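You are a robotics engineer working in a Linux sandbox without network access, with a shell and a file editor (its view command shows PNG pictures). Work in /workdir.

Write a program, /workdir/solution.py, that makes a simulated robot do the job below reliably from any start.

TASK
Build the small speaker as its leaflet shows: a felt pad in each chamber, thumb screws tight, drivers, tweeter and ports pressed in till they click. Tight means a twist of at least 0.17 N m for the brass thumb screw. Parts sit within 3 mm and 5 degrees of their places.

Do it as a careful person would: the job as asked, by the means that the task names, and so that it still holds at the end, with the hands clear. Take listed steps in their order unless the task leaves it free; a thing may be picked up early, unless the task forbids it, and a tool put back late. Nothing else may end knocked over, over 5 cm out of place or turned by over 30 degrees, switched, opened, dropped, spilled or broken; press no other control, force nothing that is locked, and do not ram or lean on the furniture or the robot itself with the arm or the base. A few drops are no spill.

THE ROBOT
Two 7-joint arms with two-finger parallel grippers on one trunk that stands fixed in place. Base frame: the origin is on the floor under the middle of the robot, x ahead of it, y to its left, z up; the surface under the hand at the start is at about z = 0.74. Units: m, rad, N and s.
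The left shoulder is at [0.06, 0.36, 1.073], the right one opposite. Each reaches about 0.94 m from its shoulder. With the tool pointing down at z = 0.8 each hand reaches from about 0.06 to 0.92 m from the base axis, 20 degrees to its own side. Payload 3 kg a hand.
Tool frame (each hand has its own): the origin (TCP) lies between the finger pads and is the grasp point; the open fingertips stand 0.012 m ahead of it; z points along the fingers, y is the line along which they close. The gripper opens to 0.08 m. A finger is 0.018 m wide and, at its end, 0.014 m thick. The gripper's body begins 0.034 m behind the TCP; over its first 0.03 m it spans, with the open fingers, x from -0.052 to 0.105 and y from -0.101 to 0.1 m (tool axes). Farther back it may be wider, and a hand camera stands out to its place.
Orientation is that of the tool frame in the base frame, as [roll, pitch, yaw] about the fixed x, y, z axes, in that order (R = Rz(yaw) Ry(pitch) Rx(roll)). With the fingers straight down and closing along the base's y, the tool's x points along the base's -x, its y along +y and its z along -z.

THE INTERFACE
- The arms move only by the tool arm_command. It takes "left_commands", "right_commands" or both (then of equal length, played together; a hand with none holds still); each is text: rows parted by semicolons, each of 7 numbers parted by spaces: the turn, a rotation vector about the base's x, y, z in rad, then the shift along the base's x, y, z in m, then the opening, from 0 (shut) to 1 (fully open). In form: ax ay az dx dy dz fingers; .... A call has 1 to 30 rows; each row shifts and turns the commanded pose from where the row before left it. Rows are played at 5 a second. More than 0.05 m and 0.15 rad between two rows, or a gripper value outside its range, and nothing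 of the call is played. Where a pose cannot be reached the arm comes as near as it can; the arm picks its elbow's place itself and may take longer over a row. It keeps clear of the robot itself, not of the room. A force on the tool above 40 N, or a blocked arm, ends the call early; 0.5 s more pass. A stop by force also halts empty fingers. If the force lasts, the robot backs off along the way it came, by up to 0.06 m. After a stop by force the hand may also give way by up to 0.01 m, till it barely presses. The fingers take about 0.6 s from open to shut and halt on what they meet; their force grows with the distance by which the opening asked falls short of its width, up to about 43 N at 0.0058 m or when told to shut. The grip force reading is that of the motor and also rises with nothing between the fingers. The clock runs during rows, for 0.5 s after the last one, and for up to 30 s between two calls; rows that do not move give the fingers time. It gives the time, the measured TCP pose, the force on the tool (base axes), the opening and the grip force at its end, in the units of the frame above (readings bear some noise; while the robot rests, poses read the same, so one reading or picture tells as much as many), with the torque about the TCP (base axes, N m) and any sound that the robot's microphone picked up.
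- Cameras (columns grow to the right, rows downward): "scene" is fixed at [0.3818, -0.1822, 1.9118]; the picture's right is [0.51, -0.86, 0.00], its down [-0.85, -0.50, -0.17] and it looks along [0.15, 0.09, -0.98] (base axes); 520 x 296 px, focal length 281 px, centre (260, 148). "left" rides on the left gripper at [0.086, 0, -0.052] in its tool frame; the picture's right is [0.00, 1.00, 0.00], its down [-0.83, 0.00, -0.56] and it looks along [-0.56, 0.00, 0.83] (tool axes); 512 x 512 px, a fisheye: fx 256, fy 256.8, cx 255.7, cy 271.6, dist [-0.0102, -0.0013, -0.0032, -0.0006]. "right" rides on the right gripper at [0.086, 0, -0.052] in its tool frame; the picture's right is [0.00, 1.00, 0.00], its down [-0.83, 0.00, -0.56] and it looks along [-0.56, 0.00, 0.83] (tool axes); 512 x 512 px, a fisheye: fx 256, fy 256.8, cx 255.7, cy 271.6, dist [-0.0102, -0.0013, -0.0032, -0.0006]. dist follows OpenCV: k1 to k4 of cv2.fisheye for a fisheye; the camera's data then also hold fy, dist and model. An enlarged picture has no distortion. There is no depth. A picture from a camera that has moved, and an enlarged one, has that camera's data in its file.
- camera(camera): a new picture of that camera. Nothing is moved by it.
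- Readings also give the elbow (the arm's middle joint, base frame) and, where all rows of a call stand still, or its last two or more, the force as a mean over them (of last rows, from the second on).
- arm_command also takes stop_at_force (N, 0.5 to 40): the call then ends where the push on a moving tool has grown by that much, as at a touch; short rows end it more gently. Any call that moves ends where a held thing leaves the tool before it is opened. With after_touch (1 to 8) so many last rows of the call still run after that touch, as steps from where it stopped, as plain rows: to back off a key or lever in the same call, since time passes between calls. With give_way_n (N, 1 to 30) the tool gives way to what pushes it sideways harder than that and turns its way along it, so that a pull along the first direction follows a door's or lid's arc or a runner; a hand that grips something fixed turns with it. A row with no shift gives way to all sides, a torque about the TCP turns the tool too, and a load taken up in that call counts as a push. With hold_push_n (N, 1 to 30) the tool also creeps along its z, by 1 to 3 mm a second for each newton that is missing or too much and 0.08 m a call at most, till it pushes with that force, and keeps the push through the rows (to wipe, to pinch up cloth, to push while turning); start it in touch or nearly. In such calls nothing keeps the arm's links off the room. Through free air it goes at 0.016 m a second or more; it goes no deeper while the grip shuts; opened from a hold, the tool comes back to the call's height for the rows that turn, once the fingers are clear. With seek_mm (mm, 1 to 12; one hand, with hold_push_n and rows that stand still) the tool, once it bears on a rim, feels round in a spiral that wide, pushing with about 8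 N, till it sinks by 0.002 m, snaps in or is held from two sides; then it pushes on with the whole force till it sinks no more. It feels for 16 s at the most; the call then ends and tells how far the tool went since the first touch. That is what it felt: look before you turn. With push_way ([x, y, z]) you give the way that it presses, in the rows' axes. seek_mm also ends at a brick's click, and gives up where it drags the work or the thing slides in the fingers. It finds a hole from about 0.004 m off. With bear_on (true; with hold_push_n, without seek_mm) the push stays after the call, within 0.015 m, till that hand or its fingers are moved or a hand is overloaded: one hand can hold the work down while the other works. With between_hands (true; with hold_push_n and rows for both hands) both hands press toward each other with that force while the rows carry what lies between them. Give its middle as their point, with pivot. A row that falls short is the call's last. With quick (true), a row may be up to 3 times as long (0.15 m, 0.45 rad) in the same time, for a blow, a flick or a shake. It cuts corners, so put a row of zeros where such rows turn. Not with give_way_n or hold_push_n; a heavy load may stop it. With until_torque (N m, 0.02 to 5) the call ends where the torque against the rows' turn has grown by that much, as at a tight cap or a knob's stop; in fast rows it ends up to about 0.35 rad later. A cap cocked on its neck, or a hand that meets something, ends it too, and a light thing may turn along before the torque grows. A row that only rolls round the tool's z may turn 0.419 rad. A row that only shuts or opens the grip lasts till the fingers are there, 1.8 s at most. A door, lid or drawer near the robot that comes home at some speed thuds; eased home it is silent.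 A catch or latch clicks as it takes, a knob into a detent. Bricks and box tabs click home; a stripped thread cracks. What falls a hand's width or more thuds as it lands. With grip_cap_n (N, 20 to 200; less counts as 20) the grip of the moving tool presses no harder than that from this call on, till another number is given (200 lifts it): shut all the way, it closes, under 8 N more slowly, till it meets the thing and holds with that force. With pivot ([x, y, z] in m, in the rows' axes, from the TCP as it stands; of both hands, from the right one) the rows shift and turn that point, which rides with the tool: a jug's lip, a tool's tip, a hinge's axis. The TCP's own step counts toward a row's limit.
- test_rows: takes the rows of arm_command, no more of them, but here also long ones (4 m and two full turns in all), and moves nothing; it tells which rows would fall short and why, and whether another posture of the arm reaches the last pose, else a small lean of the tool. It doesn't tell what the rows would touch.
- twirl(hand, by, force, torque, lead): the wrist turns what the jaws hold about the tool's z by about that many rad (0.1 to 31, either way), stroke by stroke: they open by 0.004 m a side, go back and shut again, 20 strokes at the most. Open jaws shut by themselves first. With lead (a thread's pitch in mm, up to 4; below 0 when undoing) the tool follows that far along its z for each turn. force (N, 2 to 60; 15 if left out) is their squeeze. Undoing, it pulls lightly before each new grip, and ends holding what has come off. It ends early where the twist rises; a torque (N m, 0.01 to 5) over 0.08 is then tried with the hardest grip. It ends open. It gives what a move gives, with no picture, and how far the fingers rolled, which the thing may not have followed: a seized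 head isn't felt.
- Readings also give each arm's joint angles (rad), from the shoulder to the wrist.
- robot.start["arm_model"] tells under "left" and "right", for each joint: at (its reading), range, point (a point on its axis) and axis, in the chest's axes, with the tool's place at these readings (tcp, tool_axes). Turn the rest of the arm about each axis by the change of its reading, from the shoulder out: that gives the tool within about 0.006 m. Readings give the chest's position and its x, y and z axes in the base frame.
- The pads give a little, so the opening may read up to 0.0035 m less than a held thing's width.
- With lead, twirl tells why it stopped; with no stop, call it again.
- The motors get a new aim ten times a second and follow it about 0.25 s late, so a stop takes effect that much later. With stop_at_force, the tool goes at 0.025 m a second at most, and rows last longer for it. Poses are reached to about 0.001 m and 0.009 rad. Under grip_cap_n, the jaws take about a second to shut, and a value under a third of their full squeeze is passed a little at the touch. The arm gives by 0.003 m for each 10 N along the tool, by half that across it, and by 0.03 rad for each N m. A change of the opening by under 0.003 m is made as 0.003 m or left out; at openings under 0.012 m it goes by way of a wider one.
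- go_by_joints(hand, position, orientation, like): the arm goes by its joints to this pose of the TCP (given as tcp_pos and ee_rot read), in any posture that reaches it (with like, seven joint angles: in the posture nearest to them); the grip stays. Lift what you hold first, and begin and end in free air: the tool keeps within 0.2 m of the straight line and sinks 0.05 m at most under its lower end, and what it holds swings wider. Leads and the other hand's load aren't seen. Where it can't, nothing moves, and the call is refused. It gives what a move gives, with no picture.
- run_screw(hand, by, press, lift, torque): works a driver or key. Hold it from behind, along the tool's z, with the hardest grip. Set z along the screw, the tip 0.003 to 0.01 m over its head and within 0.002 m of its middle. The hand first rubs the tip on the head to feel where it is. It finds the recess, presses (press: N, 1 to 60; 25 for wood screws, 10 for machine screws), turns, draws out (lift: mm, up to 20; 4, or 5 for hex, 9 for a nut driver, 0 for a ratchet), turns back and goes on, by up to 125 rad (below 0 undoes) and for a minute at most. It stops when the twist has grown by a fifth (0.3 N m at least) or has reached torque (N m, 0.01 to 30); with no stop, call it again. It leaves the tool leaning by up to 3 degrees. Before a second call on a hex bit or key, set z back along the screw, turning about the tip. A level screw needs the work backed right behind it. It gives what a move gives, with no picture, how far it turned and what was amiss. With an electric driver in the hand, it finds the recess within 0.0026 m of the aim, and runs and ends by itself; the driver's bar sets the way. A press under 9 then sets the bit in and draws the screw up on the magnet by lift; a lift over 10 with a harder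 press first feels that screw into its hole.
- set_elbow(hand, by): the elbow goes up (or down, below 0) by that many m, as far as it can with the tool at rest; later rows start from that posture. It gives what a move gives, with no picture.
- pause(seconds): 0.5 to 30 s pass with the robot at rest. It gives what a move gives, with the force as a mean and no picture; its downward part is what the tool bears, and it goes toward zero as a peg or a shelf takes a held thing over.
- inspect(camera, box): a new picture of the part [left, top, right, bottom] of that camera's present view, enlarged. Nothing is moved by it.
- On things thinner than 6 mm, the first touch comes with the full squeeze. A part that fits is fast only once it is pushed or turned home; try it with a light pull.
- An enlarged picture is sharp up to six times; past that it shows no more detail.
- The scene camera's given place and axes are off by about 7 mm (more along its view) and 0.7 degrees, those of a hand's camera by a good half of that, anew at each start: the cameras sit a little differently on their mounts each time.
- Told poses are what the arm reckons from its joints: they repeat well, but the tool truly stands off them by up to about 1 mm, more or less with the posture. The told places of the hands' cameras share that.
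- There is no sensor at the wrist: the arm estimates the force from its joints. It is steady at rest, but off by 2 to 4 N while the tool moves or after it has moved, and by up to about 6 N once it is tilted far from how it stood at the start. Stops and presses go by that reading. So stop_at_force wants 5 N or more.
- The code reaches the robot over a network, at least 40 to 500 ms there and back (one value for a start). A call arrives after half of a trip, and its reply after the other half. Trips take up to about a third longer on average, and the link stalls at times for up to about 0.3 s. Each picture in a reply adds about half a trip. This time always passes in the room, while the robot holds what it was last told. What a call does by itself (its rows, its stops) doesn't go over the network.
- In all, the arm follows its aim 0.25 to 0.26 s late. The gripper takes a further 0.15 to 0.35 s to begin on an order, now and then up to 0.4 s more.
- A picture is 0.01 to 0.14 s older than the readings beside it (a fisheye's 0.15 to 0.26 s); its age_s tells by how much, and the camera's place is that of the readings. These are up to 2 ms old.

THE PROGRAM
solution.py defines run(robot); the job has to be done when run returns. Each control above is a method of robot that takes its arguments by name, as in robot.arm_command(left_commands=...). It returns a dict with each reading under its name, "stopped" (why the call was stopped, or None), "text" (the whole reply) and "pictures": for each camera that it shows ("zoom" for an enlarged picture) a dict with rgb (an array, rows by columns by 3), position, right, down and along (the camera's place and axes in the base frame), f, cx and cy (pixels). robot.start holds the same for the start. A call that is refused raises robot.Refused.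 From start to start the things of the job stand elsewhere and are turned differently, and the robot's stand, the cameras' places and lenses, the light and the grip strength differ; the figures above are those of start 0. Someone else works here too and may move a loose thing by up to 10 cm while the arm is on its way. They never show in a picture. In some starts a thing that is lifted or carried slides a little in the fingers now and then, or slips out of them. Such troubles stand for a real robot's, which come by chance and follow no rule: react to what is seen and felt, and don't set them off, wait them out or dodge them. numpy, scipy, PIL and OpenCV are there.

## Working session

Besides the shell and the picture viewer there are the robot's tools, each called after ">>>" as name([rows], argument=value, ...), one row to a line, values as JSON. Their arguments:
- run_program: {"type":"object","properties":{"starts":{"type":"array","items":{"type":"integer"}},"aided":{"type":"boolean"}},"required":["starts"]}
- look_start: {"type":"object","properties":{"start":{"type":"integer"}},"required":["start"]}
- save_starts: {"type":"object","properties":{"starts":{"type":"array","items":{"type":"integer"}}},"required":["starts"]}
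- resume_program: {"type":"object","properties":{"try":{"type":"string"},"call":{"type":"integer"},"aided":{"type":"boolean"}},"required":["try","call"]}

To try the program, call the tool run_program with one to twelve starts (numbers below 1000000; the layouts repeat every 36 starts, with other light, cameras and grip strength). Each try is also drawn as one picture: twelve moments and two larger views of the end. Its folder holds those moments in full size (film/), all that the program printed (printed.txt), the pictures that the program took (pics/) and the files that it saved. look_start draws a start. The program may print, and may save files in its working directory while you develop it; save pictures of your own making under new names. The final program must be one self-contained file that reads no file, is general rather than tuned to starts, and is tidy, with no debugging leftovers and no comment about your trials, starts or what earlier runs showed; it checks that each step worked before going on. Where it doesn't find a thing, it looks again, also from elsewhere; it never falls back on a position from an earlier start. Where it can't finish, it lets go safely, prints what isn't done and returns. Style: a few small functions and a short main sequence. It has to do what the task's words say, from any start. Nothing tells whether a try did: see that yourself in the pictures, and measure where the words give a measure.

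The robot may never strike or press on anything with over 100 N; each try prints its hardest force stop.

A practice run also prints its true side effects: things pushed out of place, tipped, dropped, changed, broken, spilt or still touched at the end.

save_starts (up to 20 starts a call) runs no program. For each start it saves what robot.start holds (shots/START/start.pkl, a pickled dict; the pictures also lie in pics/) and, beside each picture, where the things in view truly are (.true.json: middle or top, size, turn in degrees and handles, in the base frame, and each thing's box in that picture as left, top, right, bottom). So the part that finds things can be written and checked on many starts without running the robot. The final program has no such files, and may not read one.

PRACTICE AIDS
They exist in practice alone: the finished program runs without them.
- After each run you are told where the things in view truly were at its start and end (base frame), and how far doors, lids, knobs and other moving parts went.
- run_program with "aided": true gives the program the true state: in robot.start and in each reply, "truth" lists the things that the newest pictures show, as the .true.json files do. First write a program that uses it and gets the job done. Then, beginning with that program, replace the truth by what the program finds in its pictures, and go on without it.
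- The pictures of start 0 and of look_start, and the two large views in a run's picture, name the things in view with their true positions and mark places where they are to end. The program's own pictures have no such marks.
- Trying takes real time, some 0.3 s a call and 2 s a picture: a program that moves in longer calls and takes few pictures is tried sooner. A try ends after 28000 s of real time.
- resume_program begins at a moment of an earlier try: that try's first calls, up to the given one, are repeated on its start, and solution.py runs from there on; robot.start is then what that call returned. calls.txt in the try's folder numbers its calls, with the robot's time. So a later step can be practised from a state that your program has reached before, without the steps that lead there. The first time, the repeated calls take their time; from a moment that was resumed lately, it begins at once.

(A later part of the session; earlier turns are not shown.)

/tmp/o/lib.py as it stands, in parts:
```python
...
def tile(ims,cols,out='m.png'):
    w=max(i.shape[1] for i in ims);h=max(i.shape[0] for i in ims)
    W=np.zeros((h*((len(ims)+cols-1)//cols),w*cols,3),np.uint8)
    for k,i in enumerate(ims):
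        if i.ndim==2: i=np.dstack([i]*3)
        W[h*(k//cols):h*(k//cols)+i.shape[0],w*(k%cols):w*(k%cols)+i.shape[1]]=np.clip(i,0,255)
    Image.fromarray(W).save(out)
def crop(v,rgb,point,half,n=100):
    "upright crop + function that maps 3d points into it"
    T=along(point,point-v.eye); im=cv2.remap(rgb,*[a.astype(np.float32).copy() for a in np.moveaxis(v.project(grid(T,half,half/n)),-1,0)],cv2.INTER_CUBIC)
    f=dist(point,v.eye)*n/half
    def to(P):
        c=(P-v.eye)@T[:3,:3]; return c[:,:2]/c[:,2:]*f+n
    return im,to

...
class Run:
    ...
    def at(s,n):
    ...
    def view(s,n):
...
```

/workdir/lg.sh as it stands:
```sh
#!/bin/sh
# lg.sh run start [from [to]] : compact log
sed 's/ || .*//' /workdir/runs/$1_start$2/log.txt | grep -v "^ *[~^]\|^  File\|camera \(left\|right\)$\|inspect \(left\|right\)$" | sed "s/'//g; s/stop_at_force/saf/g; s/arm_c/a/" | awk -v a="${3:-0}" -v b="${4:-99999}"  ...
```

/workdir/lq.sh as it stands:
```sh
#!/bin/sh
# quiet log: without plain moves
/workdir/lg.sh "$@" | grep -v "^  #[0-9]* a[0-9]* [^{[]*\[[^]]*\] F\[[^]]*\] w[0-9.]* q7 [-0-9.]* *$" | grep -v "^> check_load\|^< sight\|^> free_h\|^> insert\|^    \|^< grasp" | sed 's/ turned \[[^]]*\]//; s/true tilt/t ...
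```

>>> run_program(starts=[18,19,20,21,22,23,24,25,26,27,28,29], aided=false)

```text
start 18: the program ran to its end; ended at 2237 s after 579 calls; force stops 1, the hardest at 40 N; side effects: none; picture: runs/029_start18/film.png
truly, at the start (base frame, m): small speaker cabinet middle [0.454, -0.033, 0.79], turned 17.0 degrees; window brace middle [0.411, 0.213, 0.787], turned -93.0 degrees; window brace middle [0.463, 0.21, 0.787], turned -93.0 degrees; felt pad middle [0.795, 0.39, 0.75], turned 66.0 degrees; felt pad middle [0.72, 0.289, 0.75], turned -129.0 degrees; felt pad middle [0.852, 0.303, 0.75], turned 170.0 degrees; small baffle middle [0.722, 0.011, 0.768], turned -97.0 degrees; brass thumb screw middle [0.717, -0.185, 0.751], turned 168.0 degrees; brass thumb screw middle [0.504, -0.313, 0.751], turned 54.0 degrees; brass thumb screw middle [0.815, -0.265, 0.751], turned 127.0 degrees; brass thumb screw middle [0.794, -0.422, 0.751], turned 101.0 degrees; cone driver middle [0.556, -0.217, 0.762], turned -28.0 degrees; cone driver middle [0.646, -0.448, 0.762], turned 96.0 degrees; dome tweeter middle [0.466, -0.214, 0.753], turned 118.0 degrees; port tube middle [0.575, -0.346, 0.755], turned -78.0 degrees; port tube middle [0.383, -0.329, 0.755], turned 23.0 degrees
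truly, at the end (base frame, m): small speaker cabinet middle [0.452, -0.017, 0.79], turned 13.0 degrees; small baffle middle [0.453, -0.017, 0.834], turned 13.0 degrees; brass thumb screw middle [0.315, -0.006, 0.839], turned -84.0 degrees; brass thumb screw middle [0.334, -0.086, 0.839], turned -41.0 degrees; brass thumb screw middle [0.589, -0.027, 0.839], turned 44.0 degrees; brass thumb screw middle [0.571, 0.053, 0.839], turned 82.0 degrees; cone driver middle [0.525, 0.0, 0.827], turned -15.0 degrees; cone driver middle [0.381, -0.033, 0.827], turned -27.0 degrees; dome tweeter middle [0.453, -0.017, 0.836], turned 115.0 degrees; port tube middle [0.576, 0.012, 0.824], turned 89.0 degrees; port tube middle [0.329, -0.045, 0.824], turned -79.0 degrees
Trying again, as the felt pad slipped out.
The speaker is built.

start 19: the program ran to its end; ended at 2063 s after 624 calls; force stops 0; side effects: none; picture: runs/029_start19/film.png
truly, at the start (base frame, m): small speaker cabinet middle [0.583, 0.05, 0.79], turned -88.0 degrees; window brace middle [0.55, 0.358, 0.787], turned -93.0 degrees; window brace middle [0.602, 0.356, 0.787], turned -93.0 degrees; felt pad middle [0.411, 0.306, 0.75], turned 150.0 degrees; felt pad middle [0.754, 0.369, 0.75], turned -80.0 degrees; felt pad middle [0.757, 0.281, 0.75], turned 178.0 degrees; small baffle middle [0.749, 0.023, 0.768], turned -93.0 degrees; brass thumb screw middle [0.739, -0.226, 0.759], turned 172.0 degrees; brass thumb screw middle [0.488, -0.321, 0.751], turned 143.0 degrees; brass thumb screw middle [0.842, -0.227, 0.751], turned -98.0 degrees; brass thumb screw middle [0.7, -0.412, 0.751], turned -167.0 degrees; cone driver middle [0.399, -0.263, 0.762], turned 151.0 degrees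; cone driver middle [0.348, -0.055, 0.762], turned -167.0 degrees; dome tweeter middle [0.625, -0.197, 0.753], turned -116.0 degrees; port tube middle [0.44, -0.156, 0.755], turned 148.0 degrees; port tube middle [0.51, -0.397, 0.755], turned -111.0 degrees
truly, at the end (base frame, m): small speaker cabinet middle [0.574, 0.05, 0.79], turned -86.0 degrees; window brace middle [0.576, 0.012, 0.787], turned -177.0 degrees; felt pad middle [0.566, 0.135, 0.759], turned -159.0 degrees; felt pad middle [0.58, -0.033, 0.759], turned -108.0 degrees; felt pad middle [0.571, 0.051, 0.759], turned -131.0 degrees; small baffle middle [0.573, 0.05, 0.834], turned 94.0 degrees; brass thumb screw middle [0.739, -0.226, 0.759], turned 172.0 degrees; brass thumb screw middle [0.524, 0.178, 0.839], turned 170.0 degrees; brass thumb screw middle [0.606, 0.183, 0.839], turned 173.0 degrees; brass thumb screw middle [0.623, -0.078, 0.839], turned 50.0 degrees; cone driver middle [0.399, -0.263, 0.762], turned 151.0 degrees; cone driver middle [0.348, -0.055, 0.762], turned -167.0 degrees; dome tweeter middle [0.625, -0.197, 0.753], turned -116.0 degrees; port tube middle [0.44, -0.156, 0.755], turned 148.0 degrees; port tube middle [0.51, -0.397, 0.755], turned -111.0 degrees; fittings block middle [0.72, -0.26, 0.752], turned -90.0 degrees
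Trying again, as the grip on the thumb screw failed.
Trying again, as the grip on the thumb screw failed.
Trying again, as the grip on the thumb screw failed.
Trying again, as the thumb screw is stuck.
Trying again, as the thumb screw is stuck.
Trying again, as the thumb screw is no longer there.
Trying again, as the thumb screw is no longer there.
ABORT

start 20: the program ran to its end; ended at 1302 s after 358 calls; force stops 1, the hardest at 40 N; side effects: none; picture: runs/029_start20/film.png
truly, at the start (base frame, m): small speaker cabinet middle [0.482, 0.022, 0.79], turned 21.0 degrees; window brace middle [0.439, 0.351, 0.787], turned -110.0 degrees; window brace middle [0.488, 0.334, 0.787], turned -110.0 degrees; felt pad middle [0.732, 0.331, 0.75], turned 177.0 degrees; felt pad middle [0.638, 0.379, 0.75], turned 42.0 degrees; felt pad middle [0.801, 0.42, 0.75], turned 155.0 degrees; small baffle middle [0.742, 0.042, 0.768], turned -89.0 degrees; brass thumb screw middle [0.595, -0.312, 0.751], turned -12.0 degrees; brass thumb screw middle [0.724, -0.148, 0.751], turned -18.0 degrees; brass thumb screw middle [0.477, -0.159, 0.751], turned 166.0 degrees; brass thumb screw middle [0.944, -0.269, 0.751], turned 88.0 degrees; cone driver middle [0.366, -0.174, 0.762], turned 2.0 degrees; cone driver middle [0.467, -0.248, 0.762], turned -112.0 degrees; dome tweeter middle [0.468, -0.369, 0.753], turned -86.0 degrees; port tube middle [0.632, -0.182, 0.754], turned -166.0 degrees; port tube middle [0.833, -0.355, 0.755], turned 22.0 degrees
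truly, at the end (base frame, m): small speaker cabinet middle [0.478, 0.025, 0.79], turned 23.0 degrees; window brace middle [0.443, 0.012, 0.787], turned 113.0 degrees; felt pad middle [0.559, 0.061, 0.759], turned 164.0 degrees; felt pad middle [0.479, 0.028, 0.759], turned 8.0 degrees; small baffle middle [0.479, 0.025, 0.834], turned 23.0 degrees; brass thumb screw middle [0.595, -0.312, 0.751], turned -12.0 degrees; brass thumb screw middle [0.584, 0.113, 0.839], turned 133.0 degrees; brass thumb screw middle [0.615, 0.038, 0.839], turned 125.0 degrees; brass thumb screw middle [0.944, -0.269, 0.751], turned 88.0 degrees; cone driver middle [0.366, -0.174, 0.762], turned 2.0 degrees; cone driver middle [0.467, -0.248, 0.762], turned -112.0 degrees; dome tweeter middle [0.468, -0.369, 0.753], turned -86.0 degrees; port tube middle [0.632, -0.182, 0.754], turned -166.0 degrees; port tube middle [0.833, -0.355, 0.755], turned 22.0 degrees; fittings block middle [0.709, -0.27, 0.752], turned -94.0 degrees; speaker leaflet middle [0.926, 0.038, 0.873], turned -90.0 degrees
Trying again, as no hand gets to the thumb screw.
Trying again, as no hand gets to the thumb screw.
Trying again, as no hand gets to the thumb screw.
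Trying again, as no hand gets to the thumb screw.
Trying again, as no hand gets to the thumb screw.
Trying again, as no hand gets to the thumb screw.
Trying again, as no hand gets to the thumb screw.
ABORT

start 21: the program ran to its end; ended at 2196 s after 557 calls; force stops 0; side effects: none; picture: runs/029_start21/film.png
truly, at the start (base frame, m): small speaker cabinet middle [0.521, 0.021, 0.79], turned -5.0 degrees; window brace middle [0.601, 0.194, 0.787], turned -89.0 degrees; window brace middle [0.653, 0.195, 0.787], turned -89.0 degrees; felt pad middle [0.577, 0.317, 0.75], turned 128.0 degrees; felt pad middle [0.715, 0.342, 0.75], turned -157.0 degrees; felt pad middle [0.842, 0.271, 0.75], turned -149.0 degrees; small baffle middle [0.8, -0.01, 0.768], turned -90.0 degrees; brass thumb screw middle [0.503, -0.394, 0.751], turned 176.0 degrees; brass thumb screw middle [0.559, -0.235, 0.751], turned 164.0 degrees; brass thumb screw middle [0.506, -0.115, 0.751], turned -112.0 degrees; brass thumb screw middle [0.849, -0.27, 0.751], turned 118.0 degrees; cone driver middle [0.652, -0.13, 0.762], turned -154.0 degrees; cone driver middle [0.422, -0.173, 0.762], turned -145.0 degrees; dome tweeter middle [0.7, -0.439, 0.753], turned -96.0 degrees; port tube middle [0.875, -0.371, 0.755], turned 174.0 degrees; port tube middle [0.681, -0.213, 0.755], turned 8.0 degrees
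truly, at the end (base frame, m): small speaker cabinet middle [0.516, 0.027, 0.79], turned -7.0 degrees; small baffle middle [0.516, 0.028, 0.834], turned 173.0 degrees; brass thumb screw middle [0.641, -0.03, 0.839], turned 85.0 degrees; brass thumb screw middle [0.391, 0.085, 0.839], turned -115.0 degrees; brass thumb screw middle [0.381, 0.004, 0.839], turned -71.0 degrees; brass thumb screw middle [0.651, 0.051, 0.839], turned 84.0 degrees; cone driver middle [0.59, 0.018, 0.827], turned 79.0 degrees; cone driver middle [0.443, 0.037, 0.827], turned 28.0 degrees; dome tweeter middle [0.516, 0.028, 0.836], turned -88.0 degrees; port tube middle [0.39, 0.044, 0.824], turned -101.0 degrees; port tube middle [0.642, 0.011, 0.824], turned -2.0 degrees
Trying again, as the felt pad is no longer there.
The speaker is built.

start 22: the program ran to its end; ended at 2304 s after 622 calls; force stops 1, the hardest at 40 N; side effects: none; picture: runs/029_start22/film.png
truly, at the start (base frame, m): small speaker cabinet middle [0.635, 0.0, 0.79], turned -92.0 degrees; window brace middle [0.699, 0.255, 0.787], turned -101.0 degrees; window brace middle [0.75, 0.246, 0.787], turned -101.0 degrees; felt pad middle [0.841, 0.306, 0.75], turned 18.0 degrees; felt pad middle [0.592, 0.216, 0.75], turned 84.0 degrees; felt pad middle [0.838, 0.21, 0.75], turned 54.0 degrees; small baffle middle [0.803, -0.002, 0.768], turned -87.0 degrees; brass thumb screw middle [0.614, -0.451, 0.751], turned -104.0 degrees; brass thumb screw middle [0.418, -0.225, 0.751], turned -179.0 degrees; brass thumb screw middle [0.508, -0.172, 0.751], turned 170.0 degrees; brass thumb screw middle [0.928, -0.383, 0.751], turned 61.0 degrees; cone driver middle [0.479, 0.055, 0.762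], turned -177.0 degrees; cone driver middle [0.63, -0.283, 0.762], turned -166.0 degrees; dome tweeter middle [0.454, -0.392, 0.753], turned -57.0 degrees; port tube middle [0.894, -0.311, 0.755], turned -28.0 degrees; port tube middle [0.614, -0.377, 0.755], turned -85.0 degrees
truly, at the end (base frame, m): small speaker cabinet middle [0.628, -0.001, 0.79], turned -90.0 degrees; small baffle middle [0.628, -0.002, 0.834], turned 89.0 degrees; brass thumb screw middle [0.668, -0.132, 0.839], turned -146.0 degrees; brass thumb screw middle [0.67, 0.13, 0.839], turned 161.0 degrees; brass thumb screw middle [0.588, 0.13, 0.839], turned 174.0 degrees; brass thumb screw middle [0.586, -0.132, 0.839], turned -35.0 degrees; cone driver middle [0.629, 0.072, 0.827], turned -117.0 degrees; cone driver middle [0.627, -0.076, 0.827], turned 133.0 degrees; dome tweeter middle [0.628, -0.002, 0.836], turned -118.0 degrees; port tube middle [0.629, 0.125, 0.824], turned 61.0 degrees; port tube middle [0.627, -0.129, 0.824], turned 31.0 degrees
Trying again, as the thumb screw is no longer there.
The speaker is built.

start 23: the program ran to its end; ended at 2030 s after 562 calls; force stops 0; side effects: none; picture: runs/029_start23/film.png
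truly, at the start (base frame, m): small speaker cabinet middle [0.477, -0.012, 0.79], turned 162.0 degrees; window brace middle [0.539, 0.234, 0.787], turned -84.0 degrees; window brace middle [0.591, 0.239, 0.787], turned -84.0 degrees; felt pad middle [0.458, 0.249, 0.75], turned -106.0 degrees; felt pad middle [0.592, 0.403, 0.75], turned -105.0 degrees; felt pad middle [0.724, 0.411, 0.75], turned -83.0 degrees; small baffle middle [0.746, 0.044, 0.768], turned -92.0 degrees; brass thumb screw middle [0.507, -0.217, 0.751], turned -42.0 degrees; brass thumb screw middle [0.593, -0.217, 0.751], turned -117.0 degrees; brass thumb screw middle [0.615, -0.163, 0.751], turned -178.0 degrees; brass thumb screw middle [0.899, -0.299, 0.751], turned -164.0 degrees; cone driver middle [0.392, -0.185, 0.762], turned -167.0 degrees; cone driver middle [0.462, -0.287, 0.762], turned -170.0 degrees; dome tweeter middle [0.574, -0.361, 0.753], turned -147.0 degrees; port tube middle [0.761, -0.144, 0.755], turned 179.0 degrees; port tube middle [0.615, -0.428, 0.755], turned 115.0 degrees
truly, at the end (base frame, m): small speaker cabinet middle [0.476, -0.005, 0.79], turned 160.0 degrees; small baffle middle [0.476, -0.005, 0.834], turned 160.0 degrees; brass thumb screw middle [0.339, 0.0, 0.839], turned -93.0 degrees; brass thumb screw middle [0.366, 0.077, 0.839], turned -112.0 degrees; brass thumb screw middle [0.586, -0.088, 0.839], turned 56.0 degrees; brass thumb screw middle [0.613, -0.01, 0.839], turned 100.0 degrees; cone driver middle [0.546, -0.03, 0.827], turned -172.0 degrees; cone driver middle [0.406, 0.02, 0.827], turned -8.0 degrees; dome tweeter middle [0.476, -0.005, 0.836], turned -152.0 degrees; port tube middle [0.357, 0.038, 0.824], turned -111.0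 degrees; port tube middle [0.596, -0.048, 0.824], turned -7.0 degrees
The speaker is built.

start 24: the program ran to its end; ended at 3346 s after 946 calls; force stops 0; side effects: none; picture: runs/029_start24/film.png
truly, at the start (base frame, m): small speaker cabinet middle [0.595, 0.01, 0.79], turned 91.0 degrees; window brace middle [0.569, 0.317, 0.787], turned -94.0 degrees; window brace middle [0.621, 0.313, 0.787], turned -94.0 degrees; felt pad middle [0.353, 0.052, 0.75], turned 122.0 degrees; felt pad middle [0.715, 0.273, 0.75], turned 179.0 degrees; felt pad middle [0.874, 0.265, 0.75], turned 135.0 degrees; small baffle middle [0.749, 0.004, 0.768], turned -92.0 degrees; brass thumb screw middle [0.465, -0.255, 0.751], turned 55.0 degrees; brass thumb screw middle [0.727, -0.218, 0.76], turned 35.0 degrees; brass thumb screw middle [0.43, -0.054, 0.751], turned -120.0 degrees; brass thumb screw middle [0.605, -0.354, 0.751], turned 1.0 degrees; cone driver middle [0.615, -0.434, 0.762], turned 172.0 degrees; cone driver middle [0.431, -0.334, 0.762], turned -87.0 degrees; dome tweeter middle [0.783, -0.444, 0.753], turned -16.0 degrees; port tube middle [0.821, -0.363, 0.755], turned 86.0 degrees; port tube middle [0.586, -0.241, 0.755], turned -1.0 degrees
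truly, at the end (base frame, m): small speaker cabinet middle [0.594, 0.009, 0.79], turned 90.0 degrees; small baffle middle [0.595, 0.01, 0.834], turned 90.0 degrees; brass thumb screw middle [0.553, -0.122, 0.839], turned -156.0 degrees; brass thumb screw middle [0.552, 0.14, 0.839], turned -138.0 degrees; brass thumb screw middle [0.635, -0.121, 0.839], turned 91.0 degrees; brass thumb screw middle [0.634, 0.141, 0.839], turned 137.0 degrees; cone driver middle [0.595, -0.064, 0.827], turned 109.0 degrees; cone driver middle [0.594, 0.084, 0.827], turned -1.0 degrees; dome tweeter middle [0.595, 0.01, 0.836], turned 44.0 degrees; port tube middle [0.595, -0.117, 0.824], turned 150.0 degrees; port tube middle [0.594, 0.137, 0.824], turned 0.0 degrees
Trying again, as the brace slipped out.
Trying again, as the grip on the thumb screw failed.
Trying again, as the grip on the thumb screw failed.
Trying again, as the thumb screw slipped out.
Trying again, as the thumb screw slipped out.
Trying again, as the thumb screw slipped out.
Trying again, as the driver slipped out.
Trying again, as no good grip on the port was found.
Trying again, as the port does not go into its seat.
The speaker is built.

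start 25: the program ran to its end; ended at 2226 s after 602 calls; force stops 1, the hardest at 40 N; side effects: none; picture: runs/029_start25/film.png
truly, at the start (base frame, m): small speaker cabinet middle [0.49, 0.035, 0.79], turned -154.0 degrees; window brace middle [0.56, 0.283, 0.787], turned -114.0 degrees; window brace middle [0.607, 0.262, 0.787], turned -114.0 degrees; felt pad middle [0.731, 0.274, 0.75], turned 22.0 degrees; felt pad middle [0.849, 0.332, 0.75], turned 122.0 degrees; felt pad middle [0.445, 0.32, 0.75], turned -48.0 degrees; small baffle middle [0.749, 0.047, 0.768], turned -88.0 degrees; brass thumb screw middle [0.472, -0.287, 0.751], turned 84.0 degrees; brass thumb screw middle [0.437, -0.373, 0.751], turned 154.0 degrees; brass thumb screw middle [0.589, -0.318, 0.751], turned -28.0 degrees; brass thumb screw middle [0.745, -0.397, 0.751], turned -117.0 degrees; cone driver middle [0.444, -0.186, 0.762], turned -86.0 degrees; cone driver middle [0.877, -0.235, 0.762], turned 148.0 degrees; dome tweeter middle [0.561, -0.232, 0.753], turned 96.0 degrees; port tube middle [0.665, -0.145, 0.755], turned 175.0 degrees; port tube middle [0.669, -0.364, 0.755], turned -179.0 degrees
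truly, at the end (base frame, m): small speaker cabinet middle [0.474, 0.047, 0.79], turned -159.0 degrees; small baffle middle [0.473, 0.046, 0.834], turned 21.0 degrees; brass thumb screw middle [0.337, 0.037, 0.839], turned -72.0 degrees; brass thumb screw middle [0.581, 0.133, 0.839], turned 149.0 degrees; brass thumb screw middle [0.367, -0.039, 0.839], turned -23.0 degrees; brass thumb screw middle [0.611, 0.056, 0.839], turned 124.0 degrees; cone driver middle [0.542, 0.073, 0.827], turned -80.0 degrees; cone driver middle [0.404, 0.019, 0.827], turned 51.0 degrees; dome tweeter middle [0.473, 0.046, 0.836], turned 103.0 degrees; port tube middle [0.355, 0.0, 0.824], turned -69.0 degrees; port tube middle [0.592, 0.092, 0.824], turned 36.0 degrees
The speaker is built.

start 26: the program ran to its end; ended at 2401 s after 653 calls; force stops 0; side effects: none; picture: runs/029_start26/film.png
truly, at the start (base frame, m): small speaker cabinet middle [0.465, 0.018, 0.79], turned -6.0 degrees; window brace middle [0.494, 0.187, 0.787], turned -80.0 degrees; window brace middle [0.545, 0.197, 0.787], turned -80.0 degrees; felt pad middle [0.368, 0.248, 0.75], turned 82.0 degrees; felt pad middle [0.632, 0.353, 0.75], turned 26.0 degrees; felt pad middle [0.871, 0.34, 0.75], turned -122.0 degrees; small baffle middle [0.728, 0.11, 0.768], turned -96.0 degrees; brass thumb screw middle [0.836, -0.291, 0.751], turned -88.0 degrees; brass thumb screw middle [0.383, -0.24, 0.751], turned 111.0 degrees; brass thumb screw middle [0.806, -0.408, 0.751], turned 35.0 degrees; brass thumb screw middle [0.539, -0.35, 0.751], turned 22.0 degrees; cone driver middle [0.527, -0.254, 0.762], turned -109.0 degrees; cone driver middle [0.539, -0.141, 0.762], turned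 -10.0 degrees; dome tweeter middle [0.628, -0.462, 0.753], turned -36.0 degrees; port tube middle [0.647, -0.197, 0.755], turned -50.0 degrees; port tube middle [0.632, -0.273, 0.755], turned 12.0 degrees
truly, at the end (base frame, m): small speaker cabinet middle [0.463, 0.02, 0.79], turned -8.0 degrees; small baffle middle [0.463, 0.021, 0.834], turned 172.0 degrees; brass thumb screw middle [0.598, 0.043, 0.839], turned 107.0 degrees; brass thumb screw middle [0.327, -0.002, 0.839], turned -68.0 degrees; brass thumb screw middle [0.587, -0.039, 0.839], turned 96.0 degrees; brass thumb screw middle [0.339, 0.079, 0.839], turned -34.0 degrees; cone driver middle [0.39, 0.031, 0.827], turned 63.0 degrees; cone driver middle [0.537, 0.011, 0.827], turned -92.0 degrees; dome tweeter middle [0.463, 0.021, 0.836], turned 16.0 degrees; port tube middle [0.338, 0.039, 0.824], turned 27.0 degrees; port tube middle [0.589, 0.003, 0.824], turned -24.0 degrees
Trying again, as the hand met something on its way to the thumb screw.
Trying again, as the hand met something on its way to the thumb screw.
The speaker is built.

start 27: the program ran to its end; ended at 2204 s after 581 calls; force stops 0; side effects: none; picture: runs/029_start27/film.png
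truly, at the start (base frame, m): small speaker cabinet middle [0.456, -0.02, 0.79], turned 163.0 degrees; window brace middle [0.539, 0.265, 0.787], turned -90.0 degrees; window brace middle [0.591, 0.265, 0.787], turned -90.0 degrees; felt pad middle [0.708, 0.313, 0.75], turned 69.0 degrees; felt pad middle [0.823, 0.299, 0.75], turned 2.0 degrees; felt pad middle [0.387, 0.186, 0.75], turned -71.0 degrees; small baffle middle [0.727, 0.041, 0.768], turned -89.0 degrees; brass thumb screw middle [0.757, -0.186, 0.751], turned 46.0 degrees; brass thumb screw middle [0.508, -0.2, 0.751], turned 62.0 degrees; brass thumb screw middle [0.817, -0.285, 0.751], turned -112.0 degrees; brass thumb screw middle [0.639, -0.319, 0.751], turned 10.0 degrees; cone driver middle [0.517, -0.356, 0.762], turned -16.0 degrees; cone driver middle [0.709, -0.477, 0.762], turned 59.0 degrees; dome tweeter middle [0.59, -0.265, 0.753], turned -93.0 degrees; port tube middle [0.623, -0.186, 0.755], turned -106.0 degrees; port tube middle [0.386, -0.384, 0.755], turned -180.0 degrees
truly, at the end (base frame, m): small speaker cabinet middle [0.452, -0.013, 0.79], turned 162.0 degrees; small baffle middle [0.452, -0.013, 0.834], turned 162.0 degrees; brass thumb screw middle [0.589, -0.014, 0.839], turned 90.0 degrees; brass thumb screw middle [0.315, -0.012, 0.839], turned -56.0 degrees; brass thumb screw middle [0.564, -0.092, 0.839], turned 77.0 degrees; brass thumb screw middle [0.339, 0.066, 0.839], turned -115.0 degrees; cone driver middle [0.523, -0.035, 0.827], turned -33.0 degrees; cone driver middle [0.382, 0.01, 0.827], turned -124.0 degrees; dome tweeter middle [0.452, -0.013, 0.836], turned -96.0 degrees; port tube middle [0.331, 0.026, 0.824], turned -103.0 degrees; port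 tube middle [0.573, -0.051, 0.824], turned -61.0 degrees
The speaker is built.

start 28: the program ran to its end; ended at 2545 s after 716 calls; force stops 0; side effects: none; picture: runs/029_start28/film.png
truly, at the start (base frame, m): small speaker cabinet middle [0.486, -0.09, 0.79], turned 4.0 degrees; window brace middle [0.504, 0.27, 0.787], turned -98.0 degrees; window brace middle [0.555, 0.263, 0.787], turned -98.0 degrees; felt pad middle [0.657, 0.351, 0.75], turned -148.0 degrees; felt pad middle [0.575, 0.082, 0.75], turned -102.0 degrees; felt pad middle [0.828, 0.262, 0.75], turned 91.0 degrees; small baffle middle [0.747, 0.027, 0.768], turned -92.0 degrees; brass thumb screw middle [0.759, -0.183, 0.751], turned 20.0 degrees; brass thumb screw middle [0.431, -0.324, 0.751], turned -93.0 degrees; brass thumb screw middle [0.627, -0.398, 0.757], turned 122.0 degrees; brass thumb screw middle [0.555, -0.402, 0.748], turned -138.0 degrees; cone driver middle [0.575, -0.254, 0.762], turned -170.0 degrees; cone driver middle [0.821, -0.378, 0.762], turned -13.0 degrees; dome tweeter middle [0.829, -0.3, 0.753], turned -81.0 degrees; port tube middle [0.608, -0.407, 0.754], turned -119.0 degrees; port tube middle [0.716, -0.494, 0.755], turned 22.0 degrees
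truly, at the end (base frame, m): small speaker cabinet middle [0.479, -0.087, 0.79], turned 2.0 degrees; small baffle middle [0.479, -0.088, 0.834], turned -178.0 degrees; brass thumb screw middle [0.609, -0.041, 0.839], turned 39.0 degrees; brass thumb screw middle [0.347, -0.05, 0.839], turned -89.0 degrees; brass thumb screw middle [0.35, -0.132, 0.839], turned -12.0 degrees; brass thumb screw middle [0.611, -0.123, 0.839], turned 100.0 degrees; cone driver middle [0.553, -0.085, 0.827], turned 131.0 degrees; cone driver middle [0.405, -0.09, 0.827], turned -160.0 degrees; dome tweeter middle [0.479, -0.088, 0.836], turned -79.0 degrees; port tube middle [0.606, -0.083, 0.824], turned 15.0 degrees; port tube middle [0.352, -0.092, 0.824], turned -174.0 degrees
Trying again, as the felt pad is no longer there.
Trying again, as the grip on the thumb screw failed.
The speaker is built.

start 29: the program ran to its end; ended at 2398 s after 667 calls; force stops 0; side effects: none; picture: runs/029_start29/film.png
truly, at the start (base frame, m): small speaker cabinet middle [0.584, 0.025, 0.79], turned -91.0 degrees; window brace middle [0.527, 0.336, 0.787], turned -65.0 degrees; window brace middle [0.575, 0.358, 0.787], turned -65.0 degrees; felt pad middle [0.454, 0.186, 0.75], turned 165.0 degrees; felt pad middle [0.71, 0.429, 0.75], turned -164.0 degrees; felt pad middle [0.737, 0.262, 0.75], turned -119.0 degrees; small baffle middle [0.744, 0.017, 0.768], turned -92.0 degrees; brass thumb screw middle [0.455, -0.087, 0.751], turned -81.0 degrees; brass thumb screw middle [0.844, -0.191, 0.751], turned 161.0 degrees; brass thumb screw middle [0.468, -0.266, 0.751], turned 89.0 degrees; brass thumb screw middle [0.6, -0.201, 0.751], turned 147.0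 degrees; cone driver middle [0.33, -0.076, 0.762], turned -20.0 degrees; cone driver middle [0.663, -0.43, 0.762], turned -110.0 degrees; dome tweeter middle [0.419, 0.088, 0.753], turned -53.0 degrees; port tube middle [0.826, -0.259, 0.755], turned -9.0 degrees; port tube middle [0.885, -0.311, 0.755], turned -179.0 degrees
truly, at the end (base frame, m): small speaker cabinet middle [0.575, 0.025, 0.79], turned -91.0 degrees; small baffle middle [0.576, 0.024, 0.834], turned 89.0 degrees; brass thumb screw middle [0.618, 0.155, 0.839], turned 130.0 degrees; brass thumb screw middle [0.614, -0.107, 0.839], turned 53.0 degrees; brass thumb screw middle [0.532, -0.105, 0.839], turned 22.0 degrees; brass thumb screw middle [0.536, 0.156, 0.839], turned 167.0 degrees; cone driver middle [0.575, -0.05, 0.827], turned -81.0 degrees; cone driver middle [0.577, 0.098, 0.827], turned -21.0 degrees; dome tweeter middle [0.576, 0.024, 0.836], turned 6.0 degrees; port tube middle [0.578, 0.151, 0.824], turned -30.0 degrees; port tube middle [0.574, -0.103, 0.824], turned -30.0 degrees
The speaker is built.
```

```bash
cd /workdir; W=210 ./lq.sh 029 19 | tac | sed '/^< finished/q' | tac | head -70; grep "learn_bench" runs/029_start19/log.txt | cut -c1-400
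```

```text
< finished 0s True
> fetch ===== thumb screw (1 to go) after call 302
> go_by_joints right [-0.897 -0.951  0.353  2.185  0.295  1.868 -0.599] -> [-0.2388 -0.8105  0.0773  2.2424  0.0566  1.7082 -0.1771]
  #305 go_by t1250.6 R p[0.325,-0.3978,1.2941] F[-2.4,0.0,-1.4] w0.0251 q7 -0.37  
  #306 go_by t1252.0 R p[0.3451,-0.3891,1.2774] F[0.2,0.2,-1.8] w0.0251 q7 -0.178  
< search 2s thumb screw 1.03 [ 0.738 -0.223  0.765] t180
< locate 5s [ 0.7378 -0.2226  0.7652] yaw 180.0 tilt 180 
< plan 1s right final False w 0.005 lean 0 cam -180 meet [0.42  0.08  0.925] giver lean 90 cam 180 taker lean 90 cam -180
  fit pick thumb screw merit 0.73 moved [0.8 1.5 0. ] 
  #317 a10 t1279.5 R p[0.7388,-0.2221,0.7959] F[-1.3,-0.2,0.0] w0.0251 q7 0.353 {saf: 8} 
!! grasp: the grip on the thumb screw failed
> fetch ===== thumb screw (1 to go) after call 320
< search 1s thumb screw 0.88 [ 0.738 -0.222  0.765] t180
< locate 3s [ 0.7378 -0.2222  0.7652] yaw 180.0 tilt 180 
< plan 3s right final False w 0.005 lean 0 cam -150 meet [0.42  0.32  0.925] giver lean 90 cam 180 taker lean 90 cam -0
  fit pick thumb screw merit 0.68 moved [0. 0. 0.] 
  #330 a10 t1306.5 R p[0.7386,-0.222,0.7956] F[-0.1,-0.9,-2.5] w0.0251 q7 -0.119 {saf: 8} 
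!! grasp: the grip on the thumb screw failed
> fetch ===== thumb screw (1 to go) after call 333
< search 1s thumb screw 0.74 [ 0.738 -0.222  0.765] t180
< locate 3s [ 0.7384 -0.2222  0.7652] yaw 180.0 tilt 180 
< plan 1s right final False w 0.005 lean 0 cam -135 meet [0.42  0.32  0.925] giver lean 90 cam 180 taker lean 90 cam -0
  fit pick thumb screw merit 0.67 moved [-0.8  0.   0. ] 
  #343 a10 t1331.9 R p[0.7396,-0.2215,0.7949] F[-0.7,-0.8,-2.0] w0.0251 q7 -0.351 {saf: 8} 
!! grasp: the grip on the thumb screw failed
> fetch ===== thumb screw (1 to go) after call 346
< search 1s thumb screw 0.56 [ 0.738 -0.222  0.765] t180
< search 1s thumb screw 0.49 [ 0.392 -0.262  0.795] t146
> survey 
< search 8s thumb screw 0.56 [0.605 0.184 0.855] t2 | 0.47 [ 0.356 -0.05   0.787] t37 | 0.42 [ 0.39  -0.263  0.784] t66 | 0.37 [ 0.738 -0.223  0.762] t170 | 0.34 [0.525 0.179 0.854] t0 | -0.71 [0.531 0.567 0.75
< search 3s thumb screw 0.50 [0.524 0.18  0.84 ] t180 | 0.44 [0.606 0.185 0.854] t0 | 0.12 [ 0.623 -0.074  0.854] t0 | 0.00 [ 0.743 -0.     0.773] t90 | -0.37 [ 0.742 -0.007  0.776] t0 | -0.54 [ 0.702 -0.002  0
< search 1s thumb screw 0.50 [ 0.34  -0.055  0.796] t147
< search 1s thumb screw 0.44 [ 0.405 -0.262  0.74 ] t180
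< search 1s thumb screw 0.58 [ 0.738 -0.222  0.765] t180
< search 2s thumb screw 0.87 [0.606 0.185 0.854] t0 | 0.46 [0.523 0.179 0.854] t0 | 0.05 [ 0.619 -0.068  0.851] t90 | -0.29 [ 0.683 -0.135  0.84 ] t0
< locate 30s [0.6061 0.1845 0.8542] yaw 0.0 tilt 0 
< plan 1s left final True w 0.022 lean 0 cam 180
  fit pick thumb screw merit 0.50 moved [1.5 0.8 0. ] 
  #413 a10 t1511.4 L p[0.6049,0.1829,0.854] F[-0.2,1.7,0.5] w0.0416 q7 0.635 {saf: 8} 
  #415 a12 t1514.1 L p[0.6045,0.1837,0.8539] F[-1.4,1.7,0.1] w0.0208 q7 0.635 {saf: 5.5} [stopped in row 3 (left hand): TOUCH]
  #416 a2 t1516.0 L p[0.6045,0.1837,0.8539] F[-0.9,4.2,-2.9] w0.0208 q7 0.635 {saf: 8} 
!! fetch: the thumb screw is stuck
> fetch ===== thumb screw (1 to go) after call 418
< search 2s thumb screw 0.53 [0.523 0.179 0.854] t0 | 0.40 [0.605 0.185 0.854] t0 | 0.11 [ 0.623 -0.075  0.854] t0 | -0.06 [0.749 0.002 0.776] t69 | -0.51 [ 0.705 -0.003  0.762] t180
> survey 
< search 8s thumb screw 0.47 [ 0.39  -0.265  0.784] t55 | 0.44 [0.519 0.175 0.854] t69 | 0.40 [ 0.337 -0.06   0.787] t51 | 0.31 [ 0.737 -0.222  0.765] t180 | 0.18 [0.606 0.185 0.854] t0 | -0.02 [0.504 0.593 0.7
< search 1s thumb screw 0.47 [ 0.391 -0.262  0.794] t146
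< search 2s thumb screw 0.72 [0.6   0.185 0.854] t69 | 0.45 [0.523 0.179 0.854] t0 | 0.04 [ 0.619 -0.069  0.851] t90 | -0.32 [ 0.692 -0.139  0.829] t131
< locate 20s [0.6   0.185 0.854] yaw 179.8 tilt 69 
< plan 0s left final True w 0.022 lean 30 cam 158
  fit pick thumb screw merit 0.38 moved [-2.2  1.5  0. ] 
  #459 a10 t1620.6 L p[0.6002,0.1834,0.8613] F[-0.5,-0.6,2.2] w0.0418 q7 1.36 {saf: 8} 
  #461 a12 t1623.9 L p[0.6005,0.1837,0.8615] F[-0.6,0.6,2.3] w0.0208 q7 1.356 {saf: 5.5} [stopped in row 3 (left hand): TOUCH]
  #462 a2 t1625.1 L p[0.6005,0.1836,0.8616] F[-1.6,3.6,2.1] w0.0208 q7 1.347 {saf: 8} 
!! fetch: the thumb screw is stuck
> fetch ===== thumb screw (1 to go) after call 464
< search 1s thumb screw 0.50 [0.525 0.179 0.84 ] t180 | 0.14 [0.605 0.185 0.854] t0
< search 1s thumb screw 0.59 [ 0.342 -0.051  0.804] t47
< search 1s thumb screw 0.57 [ 0.738 -0.222  0.765] t180
> survey 
< search 8s thumb screw 0.48 [ 0.387 -0.26   0.786] t53 | 0.43 [0.524 0.178 0.854] t0 | 0.40 [ 0.336 -0.059  0.787] t45 | 0.36 [ 0.738 -0.223  0.762] t173 | 0.06 [0.605 0.184 0.854] t0 | -0.02 [0.504 0.593 0.75
< search 1s thumb screw 0.50 [ 0.392 -0.263  0.796] t148
< search 4s thumb screw 0.54 [0.606 0.185 0.854] t0 | 0.53 [0.524 0.179 0.854] t0 | 0.05 [ 0.62  -0.068  0.851] t90 | -0.55 [ 0.688 -0.14   0.827] t90
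< search 1s thumb screw 0.46 [ 0.356 -0.057  0.74 ] t180
< search 1s thumb screw 0.57 [ 0.738 -0.222  0.765] t180
> survey 
> go_by_joints right [-0.641 -0.578  0.625  2.684  0.396  0.983 -0.323] -> [-0.1496 -0.3862  0.1342  2.6249  0.0643  0.901  -0.0646]
  #542 go_by t1829.9 R p[0.4583,-0.3653,1.0156] F[0.9,-0.5,-0.5] w0.0251 q7 -0.063  
< search 9s thumb screw 0.51 [0.519 0.175 0.854] t69 | 0.51 [ 0.387 -0.259  0.787] t53 | 0.42 [ 0.338 -0.062  0.789] t52 | 0.37 [ 0.738 -0.222  0.762] t175 | 0.02 [0.606 0.184 0.854] t0 | -0.03 [0.504 0.593 0.7
< search 3s thumb screw 0.55 [0.6   0.184 0.854] t69 | 0.44 [0.523 0.18  0.854] t0 | 0.07 [ 0.62  -0.068  0.851] t90 | -0.33 [ 0.691 -0.146  0.829] t129
< learn_bench 49s low [ 0.212 -0.556] blocks ['[0.748  0.0239 0.7623] yaw 86.7 tilt 0', '[0.575  0.3578 0.767 ] yaw 87.7 tilt 0', '[ 0.7188 -0.259   0.7652] yaw 90.1 tilt 0']
```

```bash
cd /workdir; W=210 ./lq.sh 029 20 | tac | sed '/^< finished/q' | tac | head -40; grep "leaflet" runs/029_start20/log.txt | cut -c1-200
```

```text
< finished 0s True
> fetch ===== thumb screw (2 to go) after call 307
< search 1s thumb screw 1.02 [ 0.944 -0.285  0.75 ] t90
< locate 4s [ 0.9438 -0.285   0.7505] yaw -90.0 tilt 90 
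< plan 4s NONE
> drag 
!! drag: no hand gets to the thumb screw
> fetch ===== thumb screw (2 to go) after call 316
< search 1s thumb screw 0.97 [ 0.944 -0.286  0.75 ] t90
< locate 3s [ 0.9441 -0.2856  0.7505] yaw -51.4 tilt 90 
< plan 3s NONE
> drag 
!! drag: no hand gets to the thumb screw
> fetch ===== thumb screw (2 to go) after call 323
< search 1s thumb screw 1.01 [ 0.944 -0.285  0.75 ] t90
< locate 3s [ 0.9443 -0.2847  0.7505] yaw -130.4 tilt 90 
< plan 4s NONE
> drag 
!! drag: no hand gets to the thumb screw
> fetch ===== thumb screw (2 to go) after call 331
< search 1s thumb screw 1.00 [ 0.944 -0.285  0.75 ] t90
< locate 3s [ 0.9444 -0.2854  0.7505] yaw -130.1 tilt 90 
< plan 3s NONE
> drag 
!! drag: no hand gets to the thumb screw
> fetch ===== thumb screw (2 to go) after call 338
< search 1s thumb screw 0.99 [ 0.944 -0.285  0.75 ] t90
< locate 3s [ 0.9443 -0.2854  0.7505] yaw -90.0 tilt 90 
< plan 2s NONE
> drag 
!! drag: no hand gets to the thumb screw
> fetch ===== thumb screw (2 to go) after call 345
< search 1s thumb screw 0.97 [ 0.944 -0.285  0.75 ] t90
< locate 3s [ 0.9443 -0.2854  0.7505] yaw -90.0 tilt 90 
< plan 2s NONE
> drag 
!! drag: no hand gets to the thumb screw
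> fetch ===== thumb screw (2 to go) after call 352
< search 1s thumb screw 1.01 [ 0.944 -0.285  0.75 ] t90
< locate 3s [ 0.944  -0.2848  0.7505] yaw -130.7 tilt 90 
> best_found leaflet [(0.77, '[0.831  0.0365 0.7406] yaw 90.1 tilt 0'), (0.36, '[0.8315 0.1693 0.74  ] yaw 89.9 tilt 0')]
> best_found leaflet [(0.81, '[0.783  0.7709 0.7407] yaw 90.4 tilt 0'), (0.41, '[0.7834 0.6037 0.7402] yaw 90.0 tilt 0')]
```

```bash
cd /workdir; python3 - <<'E'
from lib import *
R=Run(29,19); ims=[]
ks=[k for k in R.files if 307<=k<=316]; print(ks)
R.at(316)
for k in ks:
    v=R.view(k); im,to=crop(v,v.rgb,np.array([0.738,-0.226,0.762]),0.04,190); ims.append(im)
R=Run(29,20); ks=[k for k in R.files if 308<=k<=316]; R.at(316)
for k in ks: ims.append(cv2.resize(R.view(k).rgb,(381,381)))
tile(ims,4)
E
W=210 ./lq.sh 029 24 | grep -A14 "0.72[0-9] *-0.2[12]" | head -80
```

```text
[309, 311, 313, 315]
< search 11s thumb screw 0.81 [ 0.726 -0.219  0.765] t180 | 0.80 [ 0.438 -0.04   0.75 ] t90 | 0.75 [ 0.589 -0.354  0.75 ] t90 | 0.70 [ 0.455 -0.268  0.75 ] t90 | 0.55 [ 0.621 -0.429  0.789] t33 | 0.49 [ 0.421 -
< search 1s thumb screw 0.97 [ 0.728 -0.218  0.765] t180 | 0.75 [ 0.589 -0.353  0.75 ] t90
< locate 14s [ 0.7276 -0.2183  0.7652] yaw 180.0 tilt 180 
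< plan 1s right final False w 0.005 lean 0 cam -180 meet [0.42 0.06 0.89] giver lean 90 cam 180 taker lean 90 cam -180
  fit pick thumb screw merit 0.81 moved [1.1 0.  0. ] 
  #285 a10 t868.9 R p[0.7276,-0.2185,0.7953] F[0.5,-0.7,-1.1] w0.025 q7 0.546 {saf: 8} 
!! grasp: the grip on the thumb screw failed
> fetch ===== thumb screw (4 to go) after call 288
< search 1s thumb screw 0.77 [ 0.59  -0.353  0.75 ] t90 | 0.77 [ 0.728 -0.218  0.765] t180
< locate 3s [ 0.7279 -0.2185  0.7652] yaw 180.0 tilt 180 
< plan 1s right final False w 0.005 lean 0 cam -75 meet [0.42  0.06  0.911] giver lean 90 cam 180 taker lean 90 cam 0
  fit pick thumb screw merit 0.78 moved [-0.4  0.4  0. ] 
  #298 a10 t896.9 R p[0.7281,-0.2174,0.7951] F[0.9,-0.7,-0.6] w0.025 q7 -1.157 {saf: 8} 
!! grasp: the grip on the thumb screw failed
> fetch ===== thumb screw (4 to go) after call 301
< search 1s thumb screw 0.78 [ 0.589 -0.354  0.75 ] t90 | 0.63 [ 0.728 -0.218  0.765] t180
< search 1s thumb screw 0.93 [ 0.439 -0.04   0.75 ] t90
< locate 4s [ 0.4392 -0.04    0.7505] yaw 88.0 tilt 90 
< plan 1s right final False w 0.005 lean 15 cam -121 meet [0.42  0.    0.875] giver lean 45 cam -90 taker lean 45 cam 111
  fit pick thumb screw merit 0.95 moved [0.1 1.7 0. ] 
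  #317 a10 t941.3 R p[0.4244,-0.0621,0.7577] F[1.0,-1.2,-0.4] w0.014 q7 0.75 {saf: 8} 
  #319 a12 t946.3 R p[0.4243,-0.0614,0.7875] F[-0.8,-1.4,-1.5] w0.0035 q7 0.674 {saf: 15} 
> hand_over 
> go_by_joints right [-0.524  0.447  1.021  2.545 -1.045  0.197  0.145] -> [ 0.6141  0.1728  0.1961  2.5485  1.0823  0.1553 -1.5756]
  #321 go_by t951.0 R p[0.4228,-0.0391,0.8407] F[0.1,0.6,-0.7] w0.0035 q7 -0.288  
  #322 go_by t952.7 R p[0.4277,-0.0407,0.836] F[0.0,0.3,0.1] w0.0035 q7 -0.703  
  #323 go_by t954.4 R p[0.4306,-0.0426,0.8464] F[0.0,-0.5,-0.8] w0.0032 q7 -1.134  
  #324 go_by t956.1 R p[0.4221,-0.0415,0.8648] F[0.6,-1.0,-0.5] w0.0032 q7 -1.557  
< slide 3s merit 0.39 moved [ 0.8  0.7 -2.6] turned 3
< check_load 3s False held [-0.0266  0.0005  0.0072] z [-1.    -0.002  0.   ] 
--
< search 4s thumb screw 0.99 [ 0.589 -0.354  0.75 ] t90 | 0.61 [ 0.725 -0.221  0.779] t0 | 0.49 [ 0.619 -0.444  0.754] t69
< locate 6s [ 0.5894 -0.354   0.7505] yaw 180.0 tilt 90 
< plan 1s right final False w 0.005 lean 0 cam -0 meet [0.42  0.    0.873] giver lean 45 cam -90 taker lean 45 cam 90
  fit pick thumb screw merit 0.95 moved [-2.2 -0.3  0. ] 
  #385 a10 t1280.1 R p[0.6167,-0.3542,0.7551] F[0.9,0.3,-0.1] w0.0255 q7 -2.836 {saf: 8} 
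  #387 a12 t1284.8 R p[0.6168,-0.354,0.7842] F[-0.7,-1.1,-1.1] w0.003 q7 -2.859 {saf: 15} 
> hand_over 
> go_by_joints right [-0.394  0.494  0.382  2.18  -0.354  0.525 -2.887] -> [ 0.1166  0.4289 -0.0743  2.2402  0.1578  0.4762 -3.1502]
  #389 go_by t1290.0 R p[0.6024,-0.3384,0.8152] F[0.6,-1.3,-0.8] w0.003 q7 -3.133  
< slide 3s merit 0.32 moved [ 3.  -2.7  3.1] turned 24
< check_load 3s False held [-0.0273 -0.0001  0.0046] z [-1. -0. -0.] 
  #394 a8 t1308.6 L p[0.4178,-0.0021,0.873] F[-1.1,-0.4,-0.2] w0.0415 q7 -2.44 {saf: 8} 
< slide 2s merit 0.89 moved [-0.2 -1.2 -1.2] turned 0
< check_load 2s True held [ 0.0008 -0.0004 -0.0015] z [-0.005 -0.004 -1.   ] 
  #405 a8 t1335.8 L p[0.6331,0.1402,0.8709] F[-0.9,0.2,0.4] w0.0208 q7 1.335 {saf: 8} [stopped in row 4 (left hand): TOUCH]
--
< search 2s thumb screw 0.60 [ 0.726 -0.222  0.779] t0 | 0.52 [ 0.622 -0.441  0.74 ] t180
> survey 
< search 6s thumb screw 0.55 [ 0.623 -0.432  0.79 ] t13 | 0.50 [ 0.726 -0.22   0.765] t180 | 0.47 [ 0.439 -0.329  0.788] t46 | 0.01 [ 0.551 -0.121  0.854] t0 | 0.00 [0.485 0.556 0.75 ] t90 | -0.89 [0.612 0.396 
< search 2s thumb screw 0.59 [ 0.726 -0.222  0.779] t0 | 0.52 [ 0.622 -0.441  0.74 ] t180
< locate 16s [ 0.7256 -0.2218  0.7792] yaw 0.0 tilt 0 
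< plan 0s right final True w 0.022 lean 0 cam 180
  fit pick thumb screw merit 0.89 moved [0.8 3.7 0. ] 
  #546 a10 t2007.5 R p[0.7257,-0.2225,0.7821] F[1.3,-1.2,-0.4] w0.0425 q7 0.058 {saf: 8} 
  #548 a12 t2012.6 R p[0.7254,-0.2223,0.8116] F[-1.1,-0.8,-1.9] w0.0205 q7 0.066 {saf: 15} 
< slide 1s merit 0.62 moved [-4.1  1.2  2.8] turned 1
< check_load 1s True held [-0.0042  0.002   0.007 ] z [-0.019  0.004 -1.   ] 
  #553 a8 t2025.8 R p[0.5517,0.1382,0.867] F[-1.6,-0.9,0.9] w0.0203 q7 -0.737 {saf: 8} [stopped in row 8 (right hand): TOUCH]
< lower 0s True part [0.5497 0.1425 0.86  ] target [0.5502 0.1416 0.8591]
> finished [0.131 0.041 0.019]
  fit hover thumb screw merit 0.87 moved [-1.1  1.1 -0. ] 
  #559 a8 t2036.0 R p[0.5531,0.1412,0.8604] F[-0.3,-0.9,-0.4] w0.0343 q7 -0.714 {saf: 8} 
  #560 twirl t2102.4 R p[0.5525,0.1411,0.8586] F[1.2,-0.8,0.2] w0.0325 q7 1.923 {by: 31,force: 60,torque: 0.22,lead: 0.8} [fingers rolled: 18.5,strokes: 7]
  #561 twirl t2166.5 R p[0.5526,0.1411,0.8565] F[1.4,-1.7,1.0] w0.0325 q7 1.962 {by: 31,force: 60,torque: 0.22,lead: 0.8} [fingers rolled: 15.708,strokes: 6]
--
< search 5s tweeter 1.40 [ 0.784 -0.444  0.766] t0 | 0.63 [ 0.815 -0.382  0.765] t67 | 0.12 [ 0.729 -0.226  0.77 ] t67 | 0.01 [ 0.742 -0.29   0.764] t59 | 0.00 [ 0.658 -0.185  0.792] t0 | 0.00 [ 0.682 -0.168  0
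< locate 29s [ 0.7839 -0.4442  0.7665] yaw 0.0 tilt 0 
< plan 0s right final True w 0.046 lean 0 cam 180
  fit pick tweeter merit 0.92 moved [-0.8  0.   0. ] 
  #676 a10 t2556.3 R p[0.7841,-0.4438,0.7678] F[1.2,-2.5,0.5] w0.0658 q7 -0.222 {saf: 8} 
  #678 a12 t2561.7 R p[0.7842,-0.4441,0.7969] F[1.8,-3.0,-1.5] w0.0445 q7 -0.22 {saf: 15} 
< slide 4s merit 0.93 moved [-1.2  0.1 -0.8] turned 2
< check_load 4s True held [-0.001  -0.0004 -0.    ] z [ 0.035 -0.002 -0.999] 
  #683 a8 t2577.3 R p[0.5947,0.0106,0.853] F[1.0,-0.7,5.0] w0.0442 q7 -0.394 {saf: 8} 
< lower 0s True part [0.5955 0.0113 0.853 ] target [0.5951 0.0107 0.8505]
> finished [0.   0.   0.01]
  fit hover tweeter merit 0.97 moved [-0.4 -0.   0. ] 
  #690 a11 t2589.9 R p[0.5955,0.0111,0.8629] F[1.6,-2.8,0.0] w0.0275 q7 -0.396 {saf: 6} [stopped in row 9 (right hand): TOUCH]
  #691 a10 t2592.7 R p[0.5958,0.0112,0.8627] F[-2.4,-6.4,11.4] w0.0275 q7 -0.396 {hold_push_n: 12} 
```

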